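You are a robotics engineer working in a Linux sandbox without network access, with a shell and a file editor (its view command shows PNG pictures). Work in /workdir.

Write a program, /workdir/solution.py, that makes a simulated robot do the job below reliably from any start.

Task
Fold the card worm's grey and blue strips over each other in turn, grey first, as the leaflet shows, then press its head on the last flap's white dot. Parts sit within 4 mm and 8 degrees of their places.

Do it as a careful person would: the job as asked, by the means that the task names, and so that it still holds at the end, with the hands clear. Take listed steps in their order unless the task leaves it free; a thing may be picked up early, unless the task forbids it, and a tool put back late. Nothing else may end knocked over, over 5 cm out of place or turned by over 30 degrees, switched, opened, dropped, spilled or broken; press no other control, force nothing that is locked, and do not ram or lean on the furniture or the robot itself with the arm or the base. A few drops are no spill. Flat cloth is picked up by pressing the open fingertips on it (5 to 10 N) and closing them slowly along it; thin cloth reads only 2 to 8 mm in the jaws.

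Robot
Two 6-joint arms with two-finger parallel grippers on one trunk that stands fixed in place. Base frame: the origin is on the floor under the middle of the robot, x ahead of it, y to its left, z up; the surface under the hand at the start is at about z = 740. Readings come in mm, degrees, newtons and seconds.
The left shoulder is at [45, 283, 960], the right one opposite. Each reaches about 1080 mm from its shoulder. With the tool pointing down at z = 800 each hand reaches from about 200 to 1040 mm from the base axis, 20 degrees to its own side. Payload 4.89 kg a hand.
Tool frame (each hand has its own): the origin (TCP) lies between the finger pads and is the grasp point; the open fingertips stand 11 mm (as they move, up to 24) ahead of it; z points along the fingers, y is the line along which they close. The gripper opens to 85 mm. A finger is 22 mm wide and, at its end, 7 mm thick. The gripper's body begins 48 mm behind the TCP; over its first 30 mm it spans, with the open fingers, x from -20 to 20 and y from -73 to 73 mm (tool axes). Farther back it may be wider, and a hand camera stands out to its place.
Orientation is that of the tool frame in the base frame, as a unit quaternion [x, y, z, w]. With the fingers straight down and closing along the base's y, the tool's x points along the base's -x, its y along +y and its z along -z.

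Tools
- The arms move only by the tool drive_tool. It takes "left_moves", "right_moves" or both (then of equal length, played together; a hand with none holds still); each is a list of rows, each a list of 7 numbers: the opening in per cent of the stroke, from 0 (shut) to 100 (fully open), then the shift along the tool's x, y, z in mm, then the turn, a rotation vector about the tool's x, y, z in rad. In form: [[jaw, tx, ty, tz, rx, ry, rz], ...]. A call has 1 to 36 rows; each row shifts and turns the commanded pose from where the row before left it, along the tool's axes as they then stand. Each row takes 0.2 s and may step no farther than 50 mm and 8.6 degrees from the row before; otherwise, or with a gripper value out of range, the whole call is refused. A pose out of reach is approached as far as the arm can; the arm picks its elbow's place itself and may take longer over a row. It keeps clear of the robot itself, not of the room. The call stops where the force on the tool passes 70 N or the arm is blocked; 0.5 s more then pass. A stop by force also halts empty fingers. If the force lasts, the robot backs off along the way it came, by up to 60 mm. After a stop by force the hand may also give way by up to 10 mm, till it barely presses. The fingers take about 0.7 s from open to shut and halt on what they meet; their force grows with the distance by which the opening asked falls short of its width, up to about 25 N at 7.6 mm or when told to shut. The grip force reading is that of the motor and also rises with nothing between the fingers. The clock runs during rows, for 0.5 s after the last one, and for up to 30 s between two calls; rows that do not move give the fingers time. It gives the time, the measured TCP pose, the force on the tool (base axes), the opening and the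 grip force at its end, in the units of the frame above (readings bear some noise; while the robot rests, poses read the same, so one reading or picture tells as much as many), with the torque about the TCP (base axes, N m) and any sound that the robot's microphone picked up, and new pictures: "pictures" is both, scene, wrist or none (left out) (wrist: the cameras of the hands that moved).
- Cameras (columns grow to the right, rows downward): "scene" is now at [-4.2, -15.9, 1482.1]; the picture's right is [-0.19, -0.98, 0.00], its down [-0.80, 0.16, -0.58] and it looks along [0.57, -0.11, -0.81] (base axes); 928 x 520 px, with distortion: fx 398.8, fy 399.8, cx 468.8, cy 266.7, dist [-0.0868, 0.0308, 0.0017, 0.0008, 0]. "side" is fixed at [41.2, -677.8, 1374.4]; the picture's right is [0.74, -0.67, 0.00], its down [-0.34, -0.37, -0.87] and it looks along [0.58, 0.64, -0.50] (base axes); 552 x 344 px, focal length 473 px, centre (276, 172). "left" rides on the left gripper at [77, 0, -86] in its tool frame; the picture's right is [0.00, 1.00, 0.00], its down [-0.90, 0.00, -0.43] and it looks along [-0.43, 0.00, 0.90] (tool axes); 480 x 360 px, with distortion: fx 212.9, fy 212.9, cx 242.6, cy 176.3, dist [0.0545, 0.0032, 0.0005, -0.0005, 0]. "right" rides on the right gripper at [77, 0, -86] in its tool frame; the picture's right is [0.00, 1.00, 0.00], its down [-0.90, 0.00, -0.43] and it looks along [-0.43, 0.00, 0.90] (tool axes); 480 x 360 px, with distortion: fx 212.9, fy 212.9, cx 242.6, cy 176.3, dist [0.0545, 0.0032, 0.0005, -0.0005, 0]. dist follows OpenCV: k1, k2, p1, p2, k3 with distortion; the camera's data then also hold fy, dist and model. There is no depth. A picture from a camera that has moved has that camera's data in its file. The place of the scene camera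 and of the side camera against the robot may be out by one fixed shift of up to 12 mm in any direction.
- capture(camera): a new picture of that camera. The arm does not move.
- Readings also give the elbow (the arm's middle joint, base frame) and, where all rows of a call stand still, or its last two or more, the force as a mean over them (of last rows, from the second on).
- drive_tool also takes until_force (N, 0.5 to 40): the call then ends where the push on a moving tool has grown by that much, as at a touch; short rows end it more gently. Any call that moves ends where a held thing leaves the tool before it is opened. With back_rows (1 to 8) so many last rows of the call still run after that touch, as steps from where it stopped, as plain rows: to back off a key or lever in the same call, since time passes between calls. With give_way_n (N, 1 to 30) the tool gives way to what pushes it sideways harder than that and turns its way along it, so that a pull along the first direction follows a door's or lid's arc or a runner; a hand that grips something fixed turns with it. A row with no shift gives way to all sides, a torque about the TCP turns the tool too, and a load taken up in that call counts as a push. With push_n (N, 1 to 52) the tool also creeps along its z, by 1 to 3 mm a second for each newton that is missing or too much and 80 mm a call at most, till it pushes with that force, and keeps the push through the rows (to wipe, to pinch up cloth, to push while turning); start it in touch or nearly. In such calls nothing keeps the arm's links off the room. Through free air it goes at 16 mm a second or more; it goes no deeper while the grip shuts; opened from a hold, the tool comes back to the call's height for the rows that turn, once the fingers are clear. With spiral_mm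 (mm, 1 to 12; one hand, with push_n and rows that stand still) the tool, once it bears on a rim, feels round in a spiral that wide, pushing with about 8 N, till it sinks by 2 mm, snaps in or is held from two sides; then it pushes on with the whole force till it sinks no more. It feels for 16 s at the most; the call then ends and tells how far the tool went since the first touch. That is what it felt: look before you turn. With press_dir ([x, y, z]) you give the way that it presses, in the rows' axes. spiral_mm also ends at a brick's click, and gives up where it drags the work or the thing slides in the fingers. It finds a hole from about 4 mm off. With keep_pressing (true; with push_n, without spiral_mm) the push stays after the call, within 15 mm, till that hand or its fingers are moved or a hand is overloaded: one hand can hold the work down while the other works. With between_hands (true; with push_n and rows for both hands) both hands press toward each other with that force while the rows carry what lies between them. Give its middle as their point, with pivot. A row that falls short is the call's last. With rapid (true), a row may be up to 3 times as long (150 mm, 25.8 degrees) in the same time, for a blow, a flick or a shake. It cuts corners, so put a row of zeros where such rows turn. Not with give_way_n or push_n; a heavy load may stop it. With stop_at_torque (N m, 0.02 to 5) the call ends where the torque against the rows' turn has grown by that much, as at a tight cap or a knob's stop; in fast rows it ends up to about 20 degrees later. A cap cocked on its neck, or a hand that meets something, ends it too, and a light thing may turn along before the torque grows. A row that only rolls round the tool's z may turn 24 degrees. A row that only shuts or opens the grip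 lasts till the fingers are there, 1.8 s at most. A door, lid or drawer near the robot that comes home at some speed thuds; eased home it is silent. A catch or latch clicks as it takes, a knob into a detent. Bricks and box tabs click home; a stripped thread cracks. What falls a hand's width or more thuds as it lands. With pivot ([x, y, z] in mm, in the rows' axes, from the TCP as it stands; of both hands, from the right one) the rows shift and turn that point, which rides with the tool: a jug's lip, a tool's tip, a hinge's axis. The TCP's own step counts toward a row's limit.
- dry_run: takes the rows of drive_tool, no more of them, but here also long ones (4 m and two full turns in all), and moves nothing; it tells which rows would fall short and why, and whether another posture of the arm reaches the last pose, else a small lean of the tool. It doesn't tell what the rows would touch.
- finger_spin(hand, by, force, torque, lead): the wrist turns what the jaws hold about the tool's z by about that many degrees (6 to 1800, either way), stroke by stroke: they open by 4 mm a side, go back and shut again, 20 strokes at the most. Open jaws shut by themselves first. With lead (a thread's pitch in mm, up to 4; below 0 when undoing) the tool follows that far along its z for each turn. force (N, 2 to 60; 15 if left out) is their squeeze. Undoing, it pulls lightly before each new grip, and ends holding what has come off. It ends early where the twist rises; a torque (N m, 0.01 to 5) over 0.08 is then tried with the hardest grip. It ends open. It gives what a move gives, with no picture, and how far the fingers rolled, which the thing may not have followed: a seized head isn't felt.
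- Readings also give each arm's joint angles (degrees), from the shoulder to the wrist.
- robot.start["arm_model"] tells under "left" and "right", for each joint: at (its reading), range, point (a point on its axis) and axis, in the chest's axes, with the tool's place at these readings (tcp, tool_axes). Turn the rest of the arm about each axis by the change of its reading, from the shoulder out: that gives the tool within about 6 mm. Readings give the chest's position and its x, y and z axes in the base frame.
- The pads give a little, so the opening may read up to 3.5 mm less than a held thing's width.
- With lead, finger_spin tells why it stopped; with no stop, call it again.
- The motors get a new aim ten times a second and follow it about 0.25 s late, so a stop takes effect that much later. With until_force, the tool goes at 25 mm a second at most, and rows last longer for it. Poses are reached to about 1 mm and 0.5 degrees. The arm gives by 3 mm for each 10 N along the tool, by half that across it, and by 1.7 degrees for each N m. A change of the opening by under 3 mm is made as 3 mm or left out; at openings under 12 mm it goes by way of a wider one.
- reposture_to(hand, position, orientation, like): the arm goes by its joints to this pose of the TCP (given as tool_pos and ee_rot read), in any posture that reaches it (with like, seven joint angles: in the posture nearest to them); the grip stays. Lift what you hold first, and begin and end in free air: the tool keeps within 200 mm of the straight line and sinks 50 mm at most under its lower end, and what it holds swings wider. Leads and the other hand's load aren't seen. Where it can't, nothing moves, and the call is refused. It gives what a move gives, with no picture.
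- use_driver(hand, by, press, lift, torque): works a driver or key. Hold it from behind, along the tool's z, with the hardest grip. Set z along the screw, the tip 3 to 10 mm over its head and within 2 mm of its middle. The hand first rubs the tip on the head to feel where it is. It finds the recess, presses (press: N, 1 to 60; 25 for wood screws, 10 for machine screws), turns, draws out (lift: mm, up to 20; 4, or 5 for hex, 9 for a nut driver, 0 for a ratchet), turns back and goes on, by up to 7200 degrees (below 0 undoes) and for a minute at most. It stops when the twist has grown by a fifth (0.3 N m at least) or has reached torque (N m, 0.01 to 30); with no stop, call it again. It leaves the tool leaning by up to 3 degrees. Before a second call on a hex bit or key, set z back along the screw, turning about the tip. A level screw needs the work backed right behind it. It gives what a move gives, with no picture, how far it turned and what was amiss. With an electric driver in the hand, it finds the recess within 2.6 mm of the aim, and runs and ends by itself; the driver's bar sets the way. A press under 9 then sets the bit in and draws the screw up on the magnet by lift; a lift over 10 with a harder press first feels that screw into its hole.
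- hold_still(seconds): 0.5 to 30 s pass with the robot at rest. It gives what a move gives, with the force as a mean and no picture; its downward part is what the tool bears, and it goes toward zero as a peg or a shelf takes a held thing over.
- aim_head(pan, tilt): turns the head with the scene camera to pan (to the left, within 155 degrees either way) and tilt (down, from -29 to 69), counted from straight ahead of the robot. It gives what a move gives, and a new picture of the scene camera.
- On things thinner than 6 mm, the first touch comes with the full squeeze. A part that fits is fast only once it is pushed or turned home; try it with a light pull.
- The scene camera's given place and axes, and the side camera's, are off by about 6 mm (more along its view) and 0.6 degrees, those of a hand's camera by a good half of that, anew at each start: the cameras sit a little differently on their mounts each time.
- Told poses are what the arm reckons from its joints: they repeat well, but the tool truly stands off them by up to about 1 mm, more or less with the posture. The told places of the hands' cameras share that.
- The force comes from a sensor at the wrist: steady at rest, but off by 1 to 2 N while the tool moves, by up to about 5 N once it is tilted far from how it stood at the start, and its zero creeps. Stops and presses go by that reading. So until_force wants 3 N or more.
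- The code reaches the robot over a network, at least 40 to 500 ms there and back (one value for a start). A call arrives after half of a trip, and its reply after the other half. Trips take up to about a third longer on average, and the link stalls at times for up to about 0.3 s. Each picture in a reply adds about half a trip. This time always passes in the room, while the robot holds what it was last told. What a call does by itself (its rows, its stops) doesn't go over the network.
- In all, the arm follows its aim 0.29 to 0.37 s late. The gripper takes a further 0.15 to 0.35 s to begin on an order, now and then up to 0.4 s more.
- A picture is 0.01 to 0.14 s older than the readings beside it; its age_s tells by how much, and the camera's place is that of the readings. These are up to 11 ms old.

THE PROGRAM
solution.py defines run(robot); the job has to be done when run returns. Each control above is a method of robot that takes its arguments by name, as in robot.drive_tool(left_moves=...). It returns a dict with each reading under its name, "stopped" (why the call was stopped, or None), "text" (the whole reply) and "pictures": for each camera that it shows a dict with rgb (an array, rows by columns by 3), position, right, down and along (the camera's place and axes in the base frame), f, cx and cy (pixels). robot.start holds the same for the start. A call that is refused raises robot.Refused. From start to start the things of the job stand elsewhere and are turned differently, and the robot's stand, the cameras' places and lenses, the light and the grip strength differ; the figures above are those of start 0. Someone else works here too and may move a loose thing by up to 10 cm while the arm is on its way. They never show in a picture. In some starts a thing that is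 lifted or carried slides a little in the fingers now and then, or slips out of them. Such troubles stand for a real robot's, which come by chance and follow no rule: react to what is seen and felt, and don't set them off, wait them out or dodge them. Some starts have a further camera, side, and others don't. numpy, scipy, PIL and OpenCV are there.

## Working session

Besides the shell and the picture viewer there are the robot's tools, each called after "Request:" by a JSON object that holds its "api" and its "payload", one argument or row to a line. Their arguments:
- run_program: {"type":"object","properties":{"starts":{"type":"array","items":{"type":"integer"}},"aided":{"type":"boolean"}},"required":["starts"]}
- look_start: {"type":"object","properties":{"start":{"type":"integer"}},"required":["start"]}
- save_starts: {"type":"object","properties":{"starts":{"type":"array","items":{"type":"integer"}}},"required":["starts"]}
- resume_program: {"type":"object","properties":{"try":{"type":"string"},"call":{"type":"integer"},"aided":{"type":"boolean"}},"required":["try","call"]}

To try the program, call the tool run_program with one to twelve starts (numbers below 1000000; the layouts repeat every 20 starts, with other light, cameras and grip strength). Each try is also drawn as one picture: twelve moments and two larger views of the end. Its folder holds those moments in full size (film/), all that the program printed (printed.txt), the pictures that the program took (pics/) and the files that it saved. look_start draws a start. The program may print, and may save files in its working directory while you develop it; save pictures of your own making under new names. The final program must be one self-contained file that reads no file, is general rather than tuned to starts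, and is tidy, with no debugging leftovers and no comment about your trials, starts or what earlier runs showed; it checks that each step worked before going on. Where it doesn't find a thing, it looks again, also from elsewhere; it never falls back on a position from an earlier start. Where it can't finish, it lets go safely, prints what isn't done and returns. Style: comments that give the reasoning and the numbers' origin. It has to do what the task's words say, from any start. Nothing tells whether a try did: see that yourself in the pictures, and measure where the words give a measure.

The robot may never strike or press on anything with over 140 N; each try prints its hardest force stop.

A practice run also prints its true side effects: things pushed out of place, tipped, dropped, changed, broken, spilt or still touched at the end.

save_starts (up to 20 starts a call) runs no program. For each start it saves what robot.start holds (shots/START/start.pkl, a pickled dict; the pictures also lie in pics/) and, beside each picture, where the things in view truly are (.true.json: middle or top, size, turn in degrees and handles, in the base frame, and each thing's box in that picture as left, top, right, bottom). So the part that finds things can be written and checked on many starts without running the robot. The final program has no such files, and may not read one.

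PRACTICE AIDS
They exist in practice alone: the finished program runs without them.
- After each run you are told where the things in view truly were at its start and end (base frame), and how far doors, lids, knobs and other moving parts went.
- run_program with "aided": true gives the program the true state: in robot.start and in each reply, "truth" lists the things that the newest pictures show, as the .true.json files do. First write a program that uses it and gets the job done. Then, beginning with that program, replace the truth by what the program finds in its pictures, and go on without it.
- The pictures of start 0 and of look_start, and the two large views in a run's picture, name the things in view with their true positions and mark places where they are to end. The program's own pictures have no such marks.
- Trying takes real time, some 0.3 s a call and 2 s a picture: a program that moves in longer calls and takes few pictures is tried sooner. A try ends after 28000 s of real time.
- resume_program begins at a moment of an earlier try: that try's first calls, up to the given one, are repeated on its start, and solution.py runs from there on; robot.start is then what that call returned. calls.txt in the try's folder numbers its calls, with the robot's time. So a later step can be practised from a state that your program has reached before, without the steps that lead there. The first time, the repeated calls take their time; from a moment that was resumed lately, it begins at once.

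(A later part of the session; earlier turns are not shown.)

Request:
{"api": "run_program", "payload": {
  "starts": [26,25,27,30,32,35],
  "aided": true
}}

```text
start 26: the program ran to its end; ended at 778 s after 362 calls; force stops 0; side effects: none; picture: runs/056_start26/film.png
truly, at the start (base frame, mm): card worm middle [416.0, 91.0, 762.0], turned -59.0 degrees; worm head middle [422.0, -39.0, 772.0], turned 39.0 degrees; blue tape gun middle [564.0, 427.0, 769.0], turned 5.0 degrees; concertina leaflet middle [641.0, 83.0, 882.0], turned -87.0 degrees; brown carton right top flap middle [630.0, 635.0, 745.0], turned to -0.0 degrees (shut 90.0, open 0.0); concertina project board middle [482.0, 74.0, 744.0], turned -87.0 degrees; brown carton back top flap middle [634.0, 670.0, 752.0], turned to 0.0 degrees (shut 90.0, open 0.0); brown carton right wall middle [540.0, 635.0, 745.0], turned to 2.0 degrees (shut 90.0, open 0.0); card worm first blue flap middle [370.0, 81.0, 773.0], turned to -0.6 degrees (shut 180.0, open 0.0); card worm second blue flap middle [331.0, 58.0, 773.0], turned to -0.0 degrees (shut -180.0, open 0.0); brown carton back wall middle [540.0, 670.0, 752.0], turned to 178.0 degrees (shut 90.0, open 0.0); card worm third blue flap middle [281.0, 29.0, 772.0], turned to -0.0 degrees (shut 180.0, open 0.0); card worm first grey flap middle [385.0, 142.0, 773.0], turned to -2.2 degrees (shut 180.0, open 0.0); card worm second grey flap middle [363.0, 181.0, 771.0], turned to -0.7 degrees (shut -180.0, open 0.0); card worm third grey flap middle [340.0, 220.0, 769.0], turned to -0.0 degrees (shut 180.0, open 0.0); brown carton right bottom flap middle [450.0, 635.0, 745.0], turned to -0.0 degrees (shut 90.0, open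 0.0)
truly, at the end (base frame, mm): card worm middle [388.0, -10.0, 762.0], turned -45.0 degrees; worm head middle [378.0, 1.0, 810.0], turned -45.0 degrees; blue tape gun middle [564.0, 427.0, 769.0], turned 5.0 degrees; brown carton right bottom flap middle [450.0, 635.0, 745.0], turned to -0.0 degrees (shut 90.0, open 0.0); brown carton right wall middle [540.0, 635.0, 745.0], turned to 2.0 degrees (shut 90.0, open 0.0); brown carton back bottom flap middle [446.0, 670.0, 752.0], turned to 0.0 degrees (shut 90.0, open 0.0); brown carton back wall middle [540.0, 670.0, 752.0], turned to 178.0 degrees (shut 90.0, open 0.0); brown carton right top flap middle [630.0, 635.0, 745.0], turned to -0.0 degrees (shut 90.0, open 0.0); brown carton back top flap middle [634.0, 670.0, 752.0], turned to 0.0 degrees (shut 90.0, open 0.0); brown carton front bottom flap middle [446.0, 840.0, 742.0], turned to 0.0 degrees (shut 90.0, open 0.0); brown carton left bottom flap middle [450.0, 875.0, 749.0], turned to 0.0 degrees (shut 90.0, open 0.0); brown carton front top flap middle [634.0, 840.0, 742.0], turned to 0.0 degrees (shut 90.0, open 0.0); brown carton left wall middle [540.0, 875.0, 749.0], turned to 2.0 degrees (shut 90.0, open 0.0)
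truly, parts that move: brown carton right top flap turns from 90 (shut) to 0 (open) degrees: -0 at the start, -0 to -0 on the way, -0 at the end; brown carton back top flap turns from 90 (shut) to 0 (open) degrees: 0 at the start, 0 to 0 on the way, 0 at the end; brown carton right wall turns from 90 (shut) to 0 (open) degrees: 2 at the start, 2 to 2 on the way, 2 at the end; card worm first blue flap turns from 180 (shut) to 0 (open) degrees: -0.6 at the start, -0.7 to 181 on the way, 180.7 at the end; card worm second blue flap turns from -180 (shut) to 0 (open) degrees: -0 at the start, -181.8 to 0.6 on the way, -181.3 at the end; brown carton back wall turns from 90 (shut) to 0 (open) degrees: 178 at the start, 178 to 178 on the way, 178 at the end; card worm third blue flap turns from 180 (shut) to 0 (open) degrees: -0 at the start, -0.2 to 180.9 on the way, 180.7 at the end; card worm first grey flap turns from 180 (shut) to 0 (open) degrees: -2.2 at the start, -2.2 to 184 on the way, 180.7 at the end
344 743s follows True
Done: seven folds, and the head is glued on the dot.
END 181 181 181 181 181 181 181 head [ 0.1 -0.7] z [787.0, 834.0] yaw 0.0 tilt 1

start 25: the program ran to its end; ended at 743 s after 364 calls; force stops 0; side effects: none; picture: runs/056_start25/film.png
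truly, at the start (base frame, mm): card worm middle [452.0, -153.0, 762.0], turned 98.0 degrees; worm head middle [463.0, 8.0, 772.0], turned 151.0 degrees; card worm last grey flap middle [480.0, -355.0, 766.0], turned to -0.0 degrees (shut -180.0, open 0.0); card worm third grey flap middle [473.0, -301.0, 769.0], turned to -0.0 degrees (shut 180.0, open 0.0); card worm second grey flap middle [467.0, -256.0, 771.0], turned to -0.7 degrees (shut -180.0, open 0.0); blue tape gun middle [664.0, 227.0, 769.0], turned 5.0 degrees; card worm first grey flap middle [460.0, -212.0, 773.0], turned to -2.2 degrees (shut 180.0, open 0.0); concertina leaflet middle [765.0, -102.0, 882.0], turned -90.0 degrees; card worm third blue flap middle [600.0, -147.0, 772.0], turned to -0.0 degrees (shut 180.0, open 0.0); card worm second blue flap middle [543.0, -155.0, 773.0], turned to -0.0 degrees (shut -180.0, open 0.0); concertina project board middle [606.0, -102.0, 744.0], turned -90.0 degrees; card worm first blue flap middle [499.0, -161.0, 773.0], turned to -0.6 degrees (shut 180.0, open 0.0)
truly, at the end (base frame, mm): card worm middle [512.0, -10.0, 762.0], turned -44.0 degrees; worm head middle [502.0, 1.0, 810.0], turned -45.0 degrees; brown carton back bottom flap middle [546.0, 470.0, 752.0], turned to 0.0 degrees (shut 90.0, open 0.0); brown carton right bottom flap middle [550.0, 435.0, 745.0], turned to -0.0 degrees (shut 90.0, open 0.0); brown carton front bottom flap middle [546.0, 640.0, 742.0], turned to 0.0 degrees (shut 90.0, open 0.0); brown carton back wall middle [640.0, 470.0, 752.0], turned to 178.0 degrees (shut 90.0, open 0.0); brown carton left bottom flap middle [550.0, 675.0, 749.0], turned to 0.0 degrees (shut 90.0, open 0.0); brown carton right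 wall middle [640.0, 435.0, 745.0], turned to 2.0 degrees (shut 90.0, open 0.0); brown carton left wall middle [640.0, 675.0, 749.0], turned to 2.0 degrees (shut 90.0, open 0.0); brown carton back top flap middle [734.0, 470.0, 752.0], turned to 0.0 degrees (shut 90.0, open 0.0); brown carton left top flap middle [730.0, 675.0, 749.0], turned to 0.0 degrees (shut 90.0, open 0.0); blue tape gun middle [664.0, 227.0, 769.0], turned 5.0 degrees
truly, parts that move: card worm last grey flap turns from -180 (shut) to 0 (open) degrees: -0 at the start, -181.7 to 0.1 on the way, -181.4 at the end; card worm third grey flap turns from 180 (shut) to 0 (open) degrees: -0 at the start, -1.4 to 181.4 on the way, 180.8 at the end; card worm second grey flap turns from -180 (shut) to 0 (open) degrees: -0.7 at the start, -181.1 to 1.8 on the way, -180.7 at the end; card worm first grey flap turns from 180 (shut) to 0 (open) degrees: -2.2 at the start, -2.2 to 184 on the way, 180.7 at the end; card worm third blue flap turns from 180 (shut) to 0 (open) degrees: -0 at the start, -0 to 180.9 on the way, 180.7 at the end; card worm second blue flap turns from -180 (shut) to 0 (open) degrees: -0 at the start, -181.8 to 0.6 on the way, -181.3 at the end; card worm first blue flap turns from 180 (shut) to 0 (open) degrees: -0.6 at the start, -0.6 to 181 on the way, 180.7 at the end; brown carton back bottom flap turns from 90 (shut) to 0 (open) degrees: 0 at the start, 0 to 0 on the way, 0 at the end
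346 710s follows True
Done: seven folds, and the head is glued on the dot.
END 181 181 181 181 181 181 181 head [ 0.1 -1. ] z [787.0, 834.0] yaw -1.0 tilt 1

start 27: the program ran to its end; ended at 707 s after 362 calls; force stops 0; side effects: none; picture: runs/056_start27/film.png
truly, at the start (base frame, mm): card worm middle [506.0, -111.0, 762.0], turned -85.0 degrees; worm head middle [411.0, 91.0, 772.0], turned -152.0 degrees; blue tape gun middle [614.0, 277.0, 769.0], turned 5.0 degrees; card worm first blue flap middle [460.0, -100.0, 773.0], turned to -0.6 degrees (shut 180.0, open 0.0); card worm second blue flap middle [415.0, -105.0, 773.0], turned to -0.0 degrees (shut -180.0, open 0.0); card worm first grey flap middle [501.0, -52.0, 773.0], turned to -2.2 degrees (shut 180.0, open 0.0); concertina leaflet middle [721.0, -88.0, 882.0], turned -94.0 degrees; card worm third blue flap middle [358.0, -110.0, 772.0], turned to -0.0 degrees (shut 180.0, open 0.0); concertina project board middle [562.0, -76.0, 744.0], turned -94.0 degrees; card worm second grey flap middle [497.0, -7.0, 771.0], turned to -0.7 degrees (shut -180.0, open 0.0); card worm last grey flap middle [488.0, 92.0, 766.0], turned to -0.0 degrees (shut -180.0, open 0.0); brown carton right top flap middle [680.0, 485.0, 745.0], turned to -0.0 degrees (shut 90.0, open 0.0); card worm third grey flap middle [492.0, 38.0, 769.0], turned to -0.0 degrees (shut 180.0, open 0.0); brown carton right wall middle [590.0, 485.0, 745.0], turned to 2.0 degrees (shut 90.0, open 0.0); brown carton back top flap middle [684.0, 520.0, 752.0], turned to 0.0 degrees (shut 90.0, open 0.0); brown carton back wall middle [590.0, 520.0, 752.0], turned to 178.0 degrees (shut 90.0, open 0.0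)
truly, at the end (base frame, mm): card worm middle [470.0, -11.0, 762.0], turned -45.0 degrees; worm head middle [459.0, 0.0, 810.0], turned -45.0 degrees; brown carton back bottom flap middle [496.0, 520.0, 752.0], turned to 0.0 degrees (shut 90.0, open 0.0); brown carton right bottom flap middle [500.0, 485.0, 745.0], turned to -0.0 degrees (shut 90.0, open 0.0); brown carton back wall middle [590.0, 520.0, 752.0], turned to 178.0 degrees (shut 90.0, open 0.0); brown carton right wall middle [590.0, 485.0, 745.0], turned to 2.0 degrees (shut 90.0, open 0.0); brown carton front bottom flap middle [496.0, 690.0, 742.0], turned to 0.0 degrees (shut 90.0, open 0.0); brown carton back top flap middle [684.0, 520.0, 752.0], turned to 0.0 degrees (shut 90.0, open 0.0); brown carton left bottom flap middle [500.0, 725.0, 749.0], turned to 0.0 degrees (shut 90.0, open 0.0); brown carton right top flap middle [680.0, 485.0, 745.0], turned to -0.0 degrees (shut 90.0, open 0.0); brown carton left wall middle [590.0, 725.0, 749.0], turned to 2.0 degrees (shut 90.0, open 0.0); blue tape gun middle [614.0, 277.0, 769.0], turned 5.0 degrees; brown carton front top flap middle [684.0, 690.0, 742.0], turned to 0.0 degrees (shut 90.0, open 0.0); brown carton left top flap middle [680.0, 725.0, 749.0], turned to 0.0 degrees (shut 90.0, open 0.0)
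truly, parts that move: card worm first blue flap turns from 180 (shut) to 0 (open) degrees: -0.6 at the start, -0.6 to 181 on the way, 180.7 at the end; card worm second blue flap turns from -180 (shut) to 0 (open) degrees: -0 at the start, -181.8 to 0.6 on the way, -181.3 at the end; card worm first grey flap turns from 180 (shut) to 0 (open) degrees: -2.2 at the start, -2.2 to 184 on the way, 180.7 at the end; card worm third blue flap turns from 180 (shut) to 0 (open) degrees: -0 at the start, -0.3 to 180.9 on the way, 180.7 at the end; card worm second grey flap turns from -180 (shut) to 0 (open) degrees: -0.7 at the start, -181.1 to 1.9 on the way, -180.7 at the end; card worm last grey flap turns from -180 (shut) to 0 (open) degrees: -0 at the start, -181.8 to 0.3 on the way, -181.4 at the end; brown carton right top flap turns from 90 (shut) to 0 (open) degrees: -0 at the start, -0 to -0 on the way, -0 at the end; card worm third grey flap turns from 180 (shut) to 0 (open) degrees: -0 at the start, -0.8 to 181.4 on the way, 180.8 at the end
344 677s follows True
Done: seven folds, and the head is glued on the dot.
END 181 181 181 181 181 181 181 head [ 0.9 -0. ] z [787.0, 834.0] yaw 0.0 tilt 1

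start 30: the program ran to its end; ended at 901 s after 416 calls; force stops 0; side effects: none; picture: runs/056_start30/film.png
truly, at the start (base frame, mm): card worm middle [441.0, -23.0, 762.0], turned -92.0 degrees; worm head middle [334.0, 148.0, 772.0], turned 129.0 degrees; blue tape gun middle [564.0, 377.0, 769.0], turned 5.0 degrees; concertina leaflet middle [646.0, 14.0, 882.0], turned -92.0 degrees; card worm first blue flap middle [396.0, -7.0, 774.0], turned to -0.5 degrees (shut 180.0, open 0.0); card worm first grey flap middle [443.0, 36.0, 773.0], turned to -2.1 degrees (shut 180.0, open 0.0); concertina project board middle [487.0, 20.0, 744.0], turned -92.0 degrees; card worm second blue flap middle [351.0, -5.0, 773.0], turned to -0.0 degrees (shut -180.0, open 0.0); card worm second grey flap middle [445.0, 81.0, 771.0], turned to -0.6 degrees (shut -180.0, open 0.0); brown carton right top flap middle [630.0, 585.0, 745.0], turned to -0.0 degrees (shut 90.0, open 0.0); card worm last grey flap middle [448.0, 181.0, 766.0], turned to -0.0 degrees (shut -180.0, open 0.0); brown carton back top flap middle [634.0, 620.0, 752.0], turned to 0.0 degrees (shut 90.0, open 0.0); brown carton right wall middle [540.0, 585.0, 745.0], turned to 2.0 degrees (shut 90.0, open 0.0); card worm third grey flap middle [446.0, 126.0, 769.0], turned to -0.0 degrees (shut 180.0, open 0.0); card worm third blue flap middle [294.0, -3.0, 773.0], turned to -0.0 degrees (shut 180.0, open 0.0); brown carton back wall middle [540.0, 620.0, 752.0], turned to 178.0 degrees (shut 90.0, open 0.0)
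truly, at the end (base frame, mm): card worm middle [393.0, -9.0, 762.0], turned -45.0 degrees; worm head middle [383.0, 2.0, 810.0], turned -44.0 degrees; brown carton right bottom flap middle [450.0, 585.0, 745.0], turned to -0.0 degrees (shut 90.0, open 0.0); brown carton back bottom flap middle [446.0, 620.0, 752.0], turned to 0.0 degrees (shut 90.0, open 0.0); brown carton right wall middle [540.0, 585.0, 745.0], turned to 2.0 degrees (shut 90.0, open 0.0); brown carton back wall middle [540.0, 620.0, 752.0], turned to 178.0 degrees (shut 90.0, open 0.0); blue tape gun middle [564.0, 377.0, 769.0], turned 5.0 degrees; brown carton right top flap middle [630.0, 585.0, 745.0], turned to -0.0 degrees (shut 90.0, open 0.0); brown carton back top flap middle [634.0, 620.0, 752.0], turned to 0.0 degrees (shut 90.0, open 0.0); brown carton front bottom flap middle [446.0, 790.0, 742.0], turned to 0.0 degrees (shut 90.0, open 0.0); brown carton left bottom flap middle [450.0, 825.0, 749.0], turned to 0.0 degrees (shut 90.0, open 0.0); brown carton left wall middle [540.0, 825.0, 749.0], turned to 2.0 degrees (shut 90.0, open 0.0); brown carton left top flap middle [630.0, 825.0, 749.0], turned to 0.0 degrees (shut 90.0, open 0.0)
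truly, parts that move: card worm first blue flap turns from 180 (shut) to 0 (open) degrees: -0.5 at the start, -0.5 to 181 on the way, 180.7 at the end; card worm first grey flap turns from 180 (shut) to 0 (open) degrees: -2.1 at the start, -2.1 to 184 on the way, 180.7 at the end; card worm second blue flap turns from -180 (shut) to 0 (open) degrees: -0 at the start, -181.8 to 0.6 on the way, -181.3 at the end; card worm second grey flap turns from -180 (shut) to 0 (open) degrees: -0.6 at the start, -181.1 to 1.9 on the way, -180.7 at the end; brown carton right top flap turns from 90 (shut) to 0 (open) degrees: -0 at the start, -0 to -0 on the way, -0 at the end; card worm last grey flap turns from -180 (shut) to 0 (open) degrees: -0 at the start, -181.7 to 0.3 on the way, -181.4 at the end; brown carton back top flap turns from 90 (shut) to 0 (open) degrees: 0 at the start, 0 to 0 on the way, 0 at the end; brown carton right wall turns from 90 (shut) to 0 (open) degrees: 2 at the start, 2 to 2 on the way, 2 at the end
305 666s fallen None true [[385.0,-104.0,772.0],0]
307 670s TROUBLE the head did not stand upright where it was seen
398 867s follows True
Done: seven folds, and the head is glued on the dot.
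END 181 181 181 181 181 181 181 head [ 0.1 -0.7] z [787.0, 834.0] yaw 1.0 tilt 1

start 32: the program ran to its end; ended at 765 s after 362 calls; force stops 0; side effects: none; picture: runs/056_start32/film.png
truly, at the start (base frame, mm): card worm middle [586.0, -106.0, 762.0], turned -91.0 degrees; worm head middle [477.0, 104.0, 772.0], turned 72.0 degrees; card worm last grey flap middle [591.0, 98.0, 766.0], turned to -0.0 degrees (shut -180.0, open 0.0); card worm third grey flap middle [589.0, 43.0, 769.0], turned to -0.0 degrees (shut 180.0, open 0.0); card worm second grey flap middle [589.0, -1.0, 771.0], turned to -0.6 degrees (shut -180.0, open 0.0); card worm first blue flap middle [542.0, -91.0, 774.0], turned to -0.5 degrees (shut 180.0, open 0.0); card worm second blue flap middle [497.0, -90.0, 773.0], turned to -0.0 degrees (shut -180.0, open 0.0); card worm third blue flap middle [439.0, -88.0, 773.0], turned to -0.0 degrees (shut 180.0, open 0.0); card worm first grey flap middle [588.0, -46.0, 773.0], turned to -2.1 degrees (shut 180.0, open 0.0); blue tape gun middle [664.0, 277.0, 769.0], turned 5.0 degrees; concertina project board middle [632.0, -62.0, 744.0], turned -91.0 degrees; concertina leaflet middle [791.0, -66.0, 882.0], turned -91.0 degrees; brown carton right bottom flap middle [550.0, 485.0, 745.0], turned to -0.0 degrees (shut 90.0, open 0.0)
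truly, at the end (base frame, mm): card worm middle [542.0, -10.0, 762.0], turned -44.0 degrees; worm head middle [531.0, 0.0, 810.0], turned -44.0 degrees; brown carton back bottom flap middle [546.0, 520.0, 752.0], turned to 0.0 degrees (shut 90.0, open 0.0); brown carton right bottom flap middle [550.0, 485.0, 745.0], turned to -0.0 degrees (shut 90.0, open 0.0); brown carton back wall middle [640.0, 520.0, 752.0], turned to 178.0 degrees (shut 90.0, open 0.0); brown carton right wall middle [640.0, 485.0, 745.0], turned to 2.0 degrees (shut 90.0, open 0.0); brown carton front bottom flap middle [546.0, 690.0, 742.0], turned to 0.0 degrees (shut 90.0, open 0.0); brown carton left bottom flap middle [550.0, 725.0, 749.0], turned to 0.0 degrees (shut 90.0, open 0.0); brown carton back top flap middle [734.0, 520.0, 752.0], turned to 0.0 degrees (shut 90.0, open 0.0); brown carton right top flap middle [730.0, 485.0, 745.0], turned to -0.0 degrees (shut 90.0, open 0.0); brown carton left wall middle [640.0, 725.0, 749.0], turned to 2.0 degrees (shut 90.0, open 0.0); blue tape gun middle [664.0, 277.0, 769.0], turned 5.0 degrees; brown carton front top flap middle [734.0, 690.0, 742.0], turned to 0.0 degrees (shut 90.0, open 0.0); brown carton left top flap middle [730.0, 725.0, 749.0], turned to 0.0 degrees (shut 90.0, open 0.0)
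truly, parts that move: card worm last grey flap turns from -180 (shut) to 0 (open) degrees: -0 at the start, -181.7 to 0.1 on the way, -181.4 at the end; card worm third grey flap turns from 180 (shut) to 0 (open) degrees: -0 at the start, -1.7 to 181.4 on the way, 180.8 at the end; card worm second grey flap turns from -180 (shut) to 0 (open) degrees: -0.6 at the start, -181 to 1.9 on the way, -180.7 at the end; card worm first blue flap turns from 180 (shut) to 0 (open) degrees: -0.5 at the start, -0.6 to 181 on the way, 180.7 at the end; card worm second blue flap turns from -180 (shut) to 0 (open) degrees: -0 at the start, -181.8 to 0.6 on the way, -181.3 at the end; card worm third blue flap turns from 180 (shut) to 0 (open) degrees: -0 at the start, -0 to 180.9 on the way, 180.7 at the end; card worm first grey flap turns from 180 (shut) to 0 (open) degrees: -2.1 at the start, -2.1 to 184 on the way, 180.7 at the end; brown carton right bottom flap turns from 90 (shut) to 0 (open) degrees: -0 at the start, -0 to -0 on the way, -0 at the end
344 729s follows True
Done: seven folds, and the head is glued on the dot.
END 181 181 181 181 181 181 181 head [0.2 0.4] z [787.0, 834.0] yaw 0.0 tilt 1

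start 35: the program ran to its end; ended at 828 s after 381 calls; force stops 0; side effects: none; picture: runs/056_start35/film.png
truly, at the start (base frame, mm): card worm middle [388.0, -112.0, 762.0], turned 132.0 degrees; worm head middle [329.0, 123.0, 772.0], turned -95.0 degrees; blue tape gun middle [564.0, 327.0, 769.0], turned 5.0 degrees; card worm last grey flap middle [525.0, -264.0, 766.0], turned to -0.0 degrees (shut -180.0, open 0.0); concertina leaflet middle [673.0, -15.0, 882.0], turned -87.0 degrees; card worm third grey flap middle [488.0, -224.0, 769.0], turned to -0.0 degrees (shut 180.0, open 0.0); brown carton right top flap middle [630.0, 535.0, 745.0], turned to -0.0 degrees (shut 90.0, open 0.0); brown carton back top flap middle [634.0, 570.0, 752.0], turned to 0.0 degrees (shut 90.0, open 0.0); card worm second grey flap middle [458.0, -190.0, 771.0], turned to -0.7 degrees (shut -180.0, open 0.0); brown carton right wall middle [540.0, 535.0, 745.0], turned to 2.0 degrees (shut 90.0, open 0.0); brown carton back wall middle [540.0, 570.0, 752.0], turned to 178.0 degrees (shut 90.0, open 0.0); carton leaflet middle [874.0, 645.0, 873.0], turned -90.0 degrees; card worm first grey flap middle [428.0, -157.0, 773.0], turned to -2.2 degrees (shut 180.0, open 0.0); brown carton right bottom flap middle [450.0, 535.0, 745.0], turned to -0.0 degrees (shut 90.0, open 0.0); card worm third blue flap middle [508.0, -25.0, 772.0], turned to -0.0 degrees (shut 180.0, open 0.0)
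truly, at the end (base frame, mm): card worm middle [417.0, -12.0, 762.0], turned -44.0 degrees; worm head middle [406.0, -1.0, 810.0], turned -44.0 degrees; brown carton back bottom flap middle [446.0, 570.0, 752.0], turned to 0.0 degrees (shut 90.0, open 0.0); brown carton right bottom flap middle [450.0, 535.0, 745.0], turned to -0.0 degrees (shut 90.0, open 0.0); brown carton back wall middle [540.0, 570.0, 752.0], turned to 178.0 degrees (shut 90.0, open 0.0); brown carton right wall middle [540.0, 535.0, 745.0], turned to 2.0 degrees (shut 90.0, open 0.0); brown carton back top flap middle [634.0, 570.0, 752.0], turned to 0.0 degrees (shut 90.0, open 0.0); brown carton right top flap middle [630.0, 535.0, 745.0], turned to -0.0 degrees (shut 90.0, open 0.0); blue tape gun middle [564.0, 327.0, 769.0], turned 5.0 degrees; brown carton front bottom flap middle [446.0, 740.0, 742.0], turned to 0.0 degrees (shut 90.0, open 0.0); brown carton left bottom flap middle [450.0, 775.0, 749.0], turned to 0.0 degrees (shut 90.0, open 0.0); brown carton left wall middle [540.0, 775.0, 749.0], turned to 2.0 degrees (shut 90.0, open 0.0); brown carton front top flap middle [634.0, 740.0, 742.0], turned to 0.0 degrees (shut 90.0, open 0.0); brown carton left top flap middle [630.0, 775.0, 749.0], turned to 0.0 degrees (shut 90.0, open 0.0); carton leaflet middle [874.0, 645.0, 873.0], turned -90.0 degrees
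truly, parts that move: card worm last grey flap turns from -180 (shut) to 0 (open) degrees: -0 at the start, -181.7 to 0.1 on the way, -181.4 at the end; card worm third grey flap turns from 180 (shut) to 0 (open) degrees: -0 at the start, -1.5 to 181.4 on the way, 180.8 at the end; brown carton right top flap turns from 90 (shut) to 0 (open) degrees: -0 at the start, -0 to -0 on the way, -0 at the end; brown carton back top flap turns from 90 (shut) to 0 (open) degrees: 0 at the start, 0 to 0 on the way, 0 at the end; card worm second grey flap turns from -180 (shut) to 0 (open) degrees: -0.7 at the start, -181.1 to 1.8 on the way, -180.7 at the end; brown carton right wall turns from 90 (shut) to 0 (open) degrees: 2 at the start, 2 to 2 on the way, 2 at the end; brown carton back wall turns from 90 (shut) to 0 (open) degrees: 178 at the start, 178 to 178 on the way, 178 at the end; card worm first grey flap turns from 180 (shut) to 0 (open) degrees: -2.2 at the start, -2.2 to 184 on the way, 180.7 at the end
363 794s follows True
Done: seven folds, and the head is glued on the dot.
END 181 181 181 181 181 181 181 head [ 0.9 -0.3] z [787.0, 834.0] yaw 0.0 tilt 1
```

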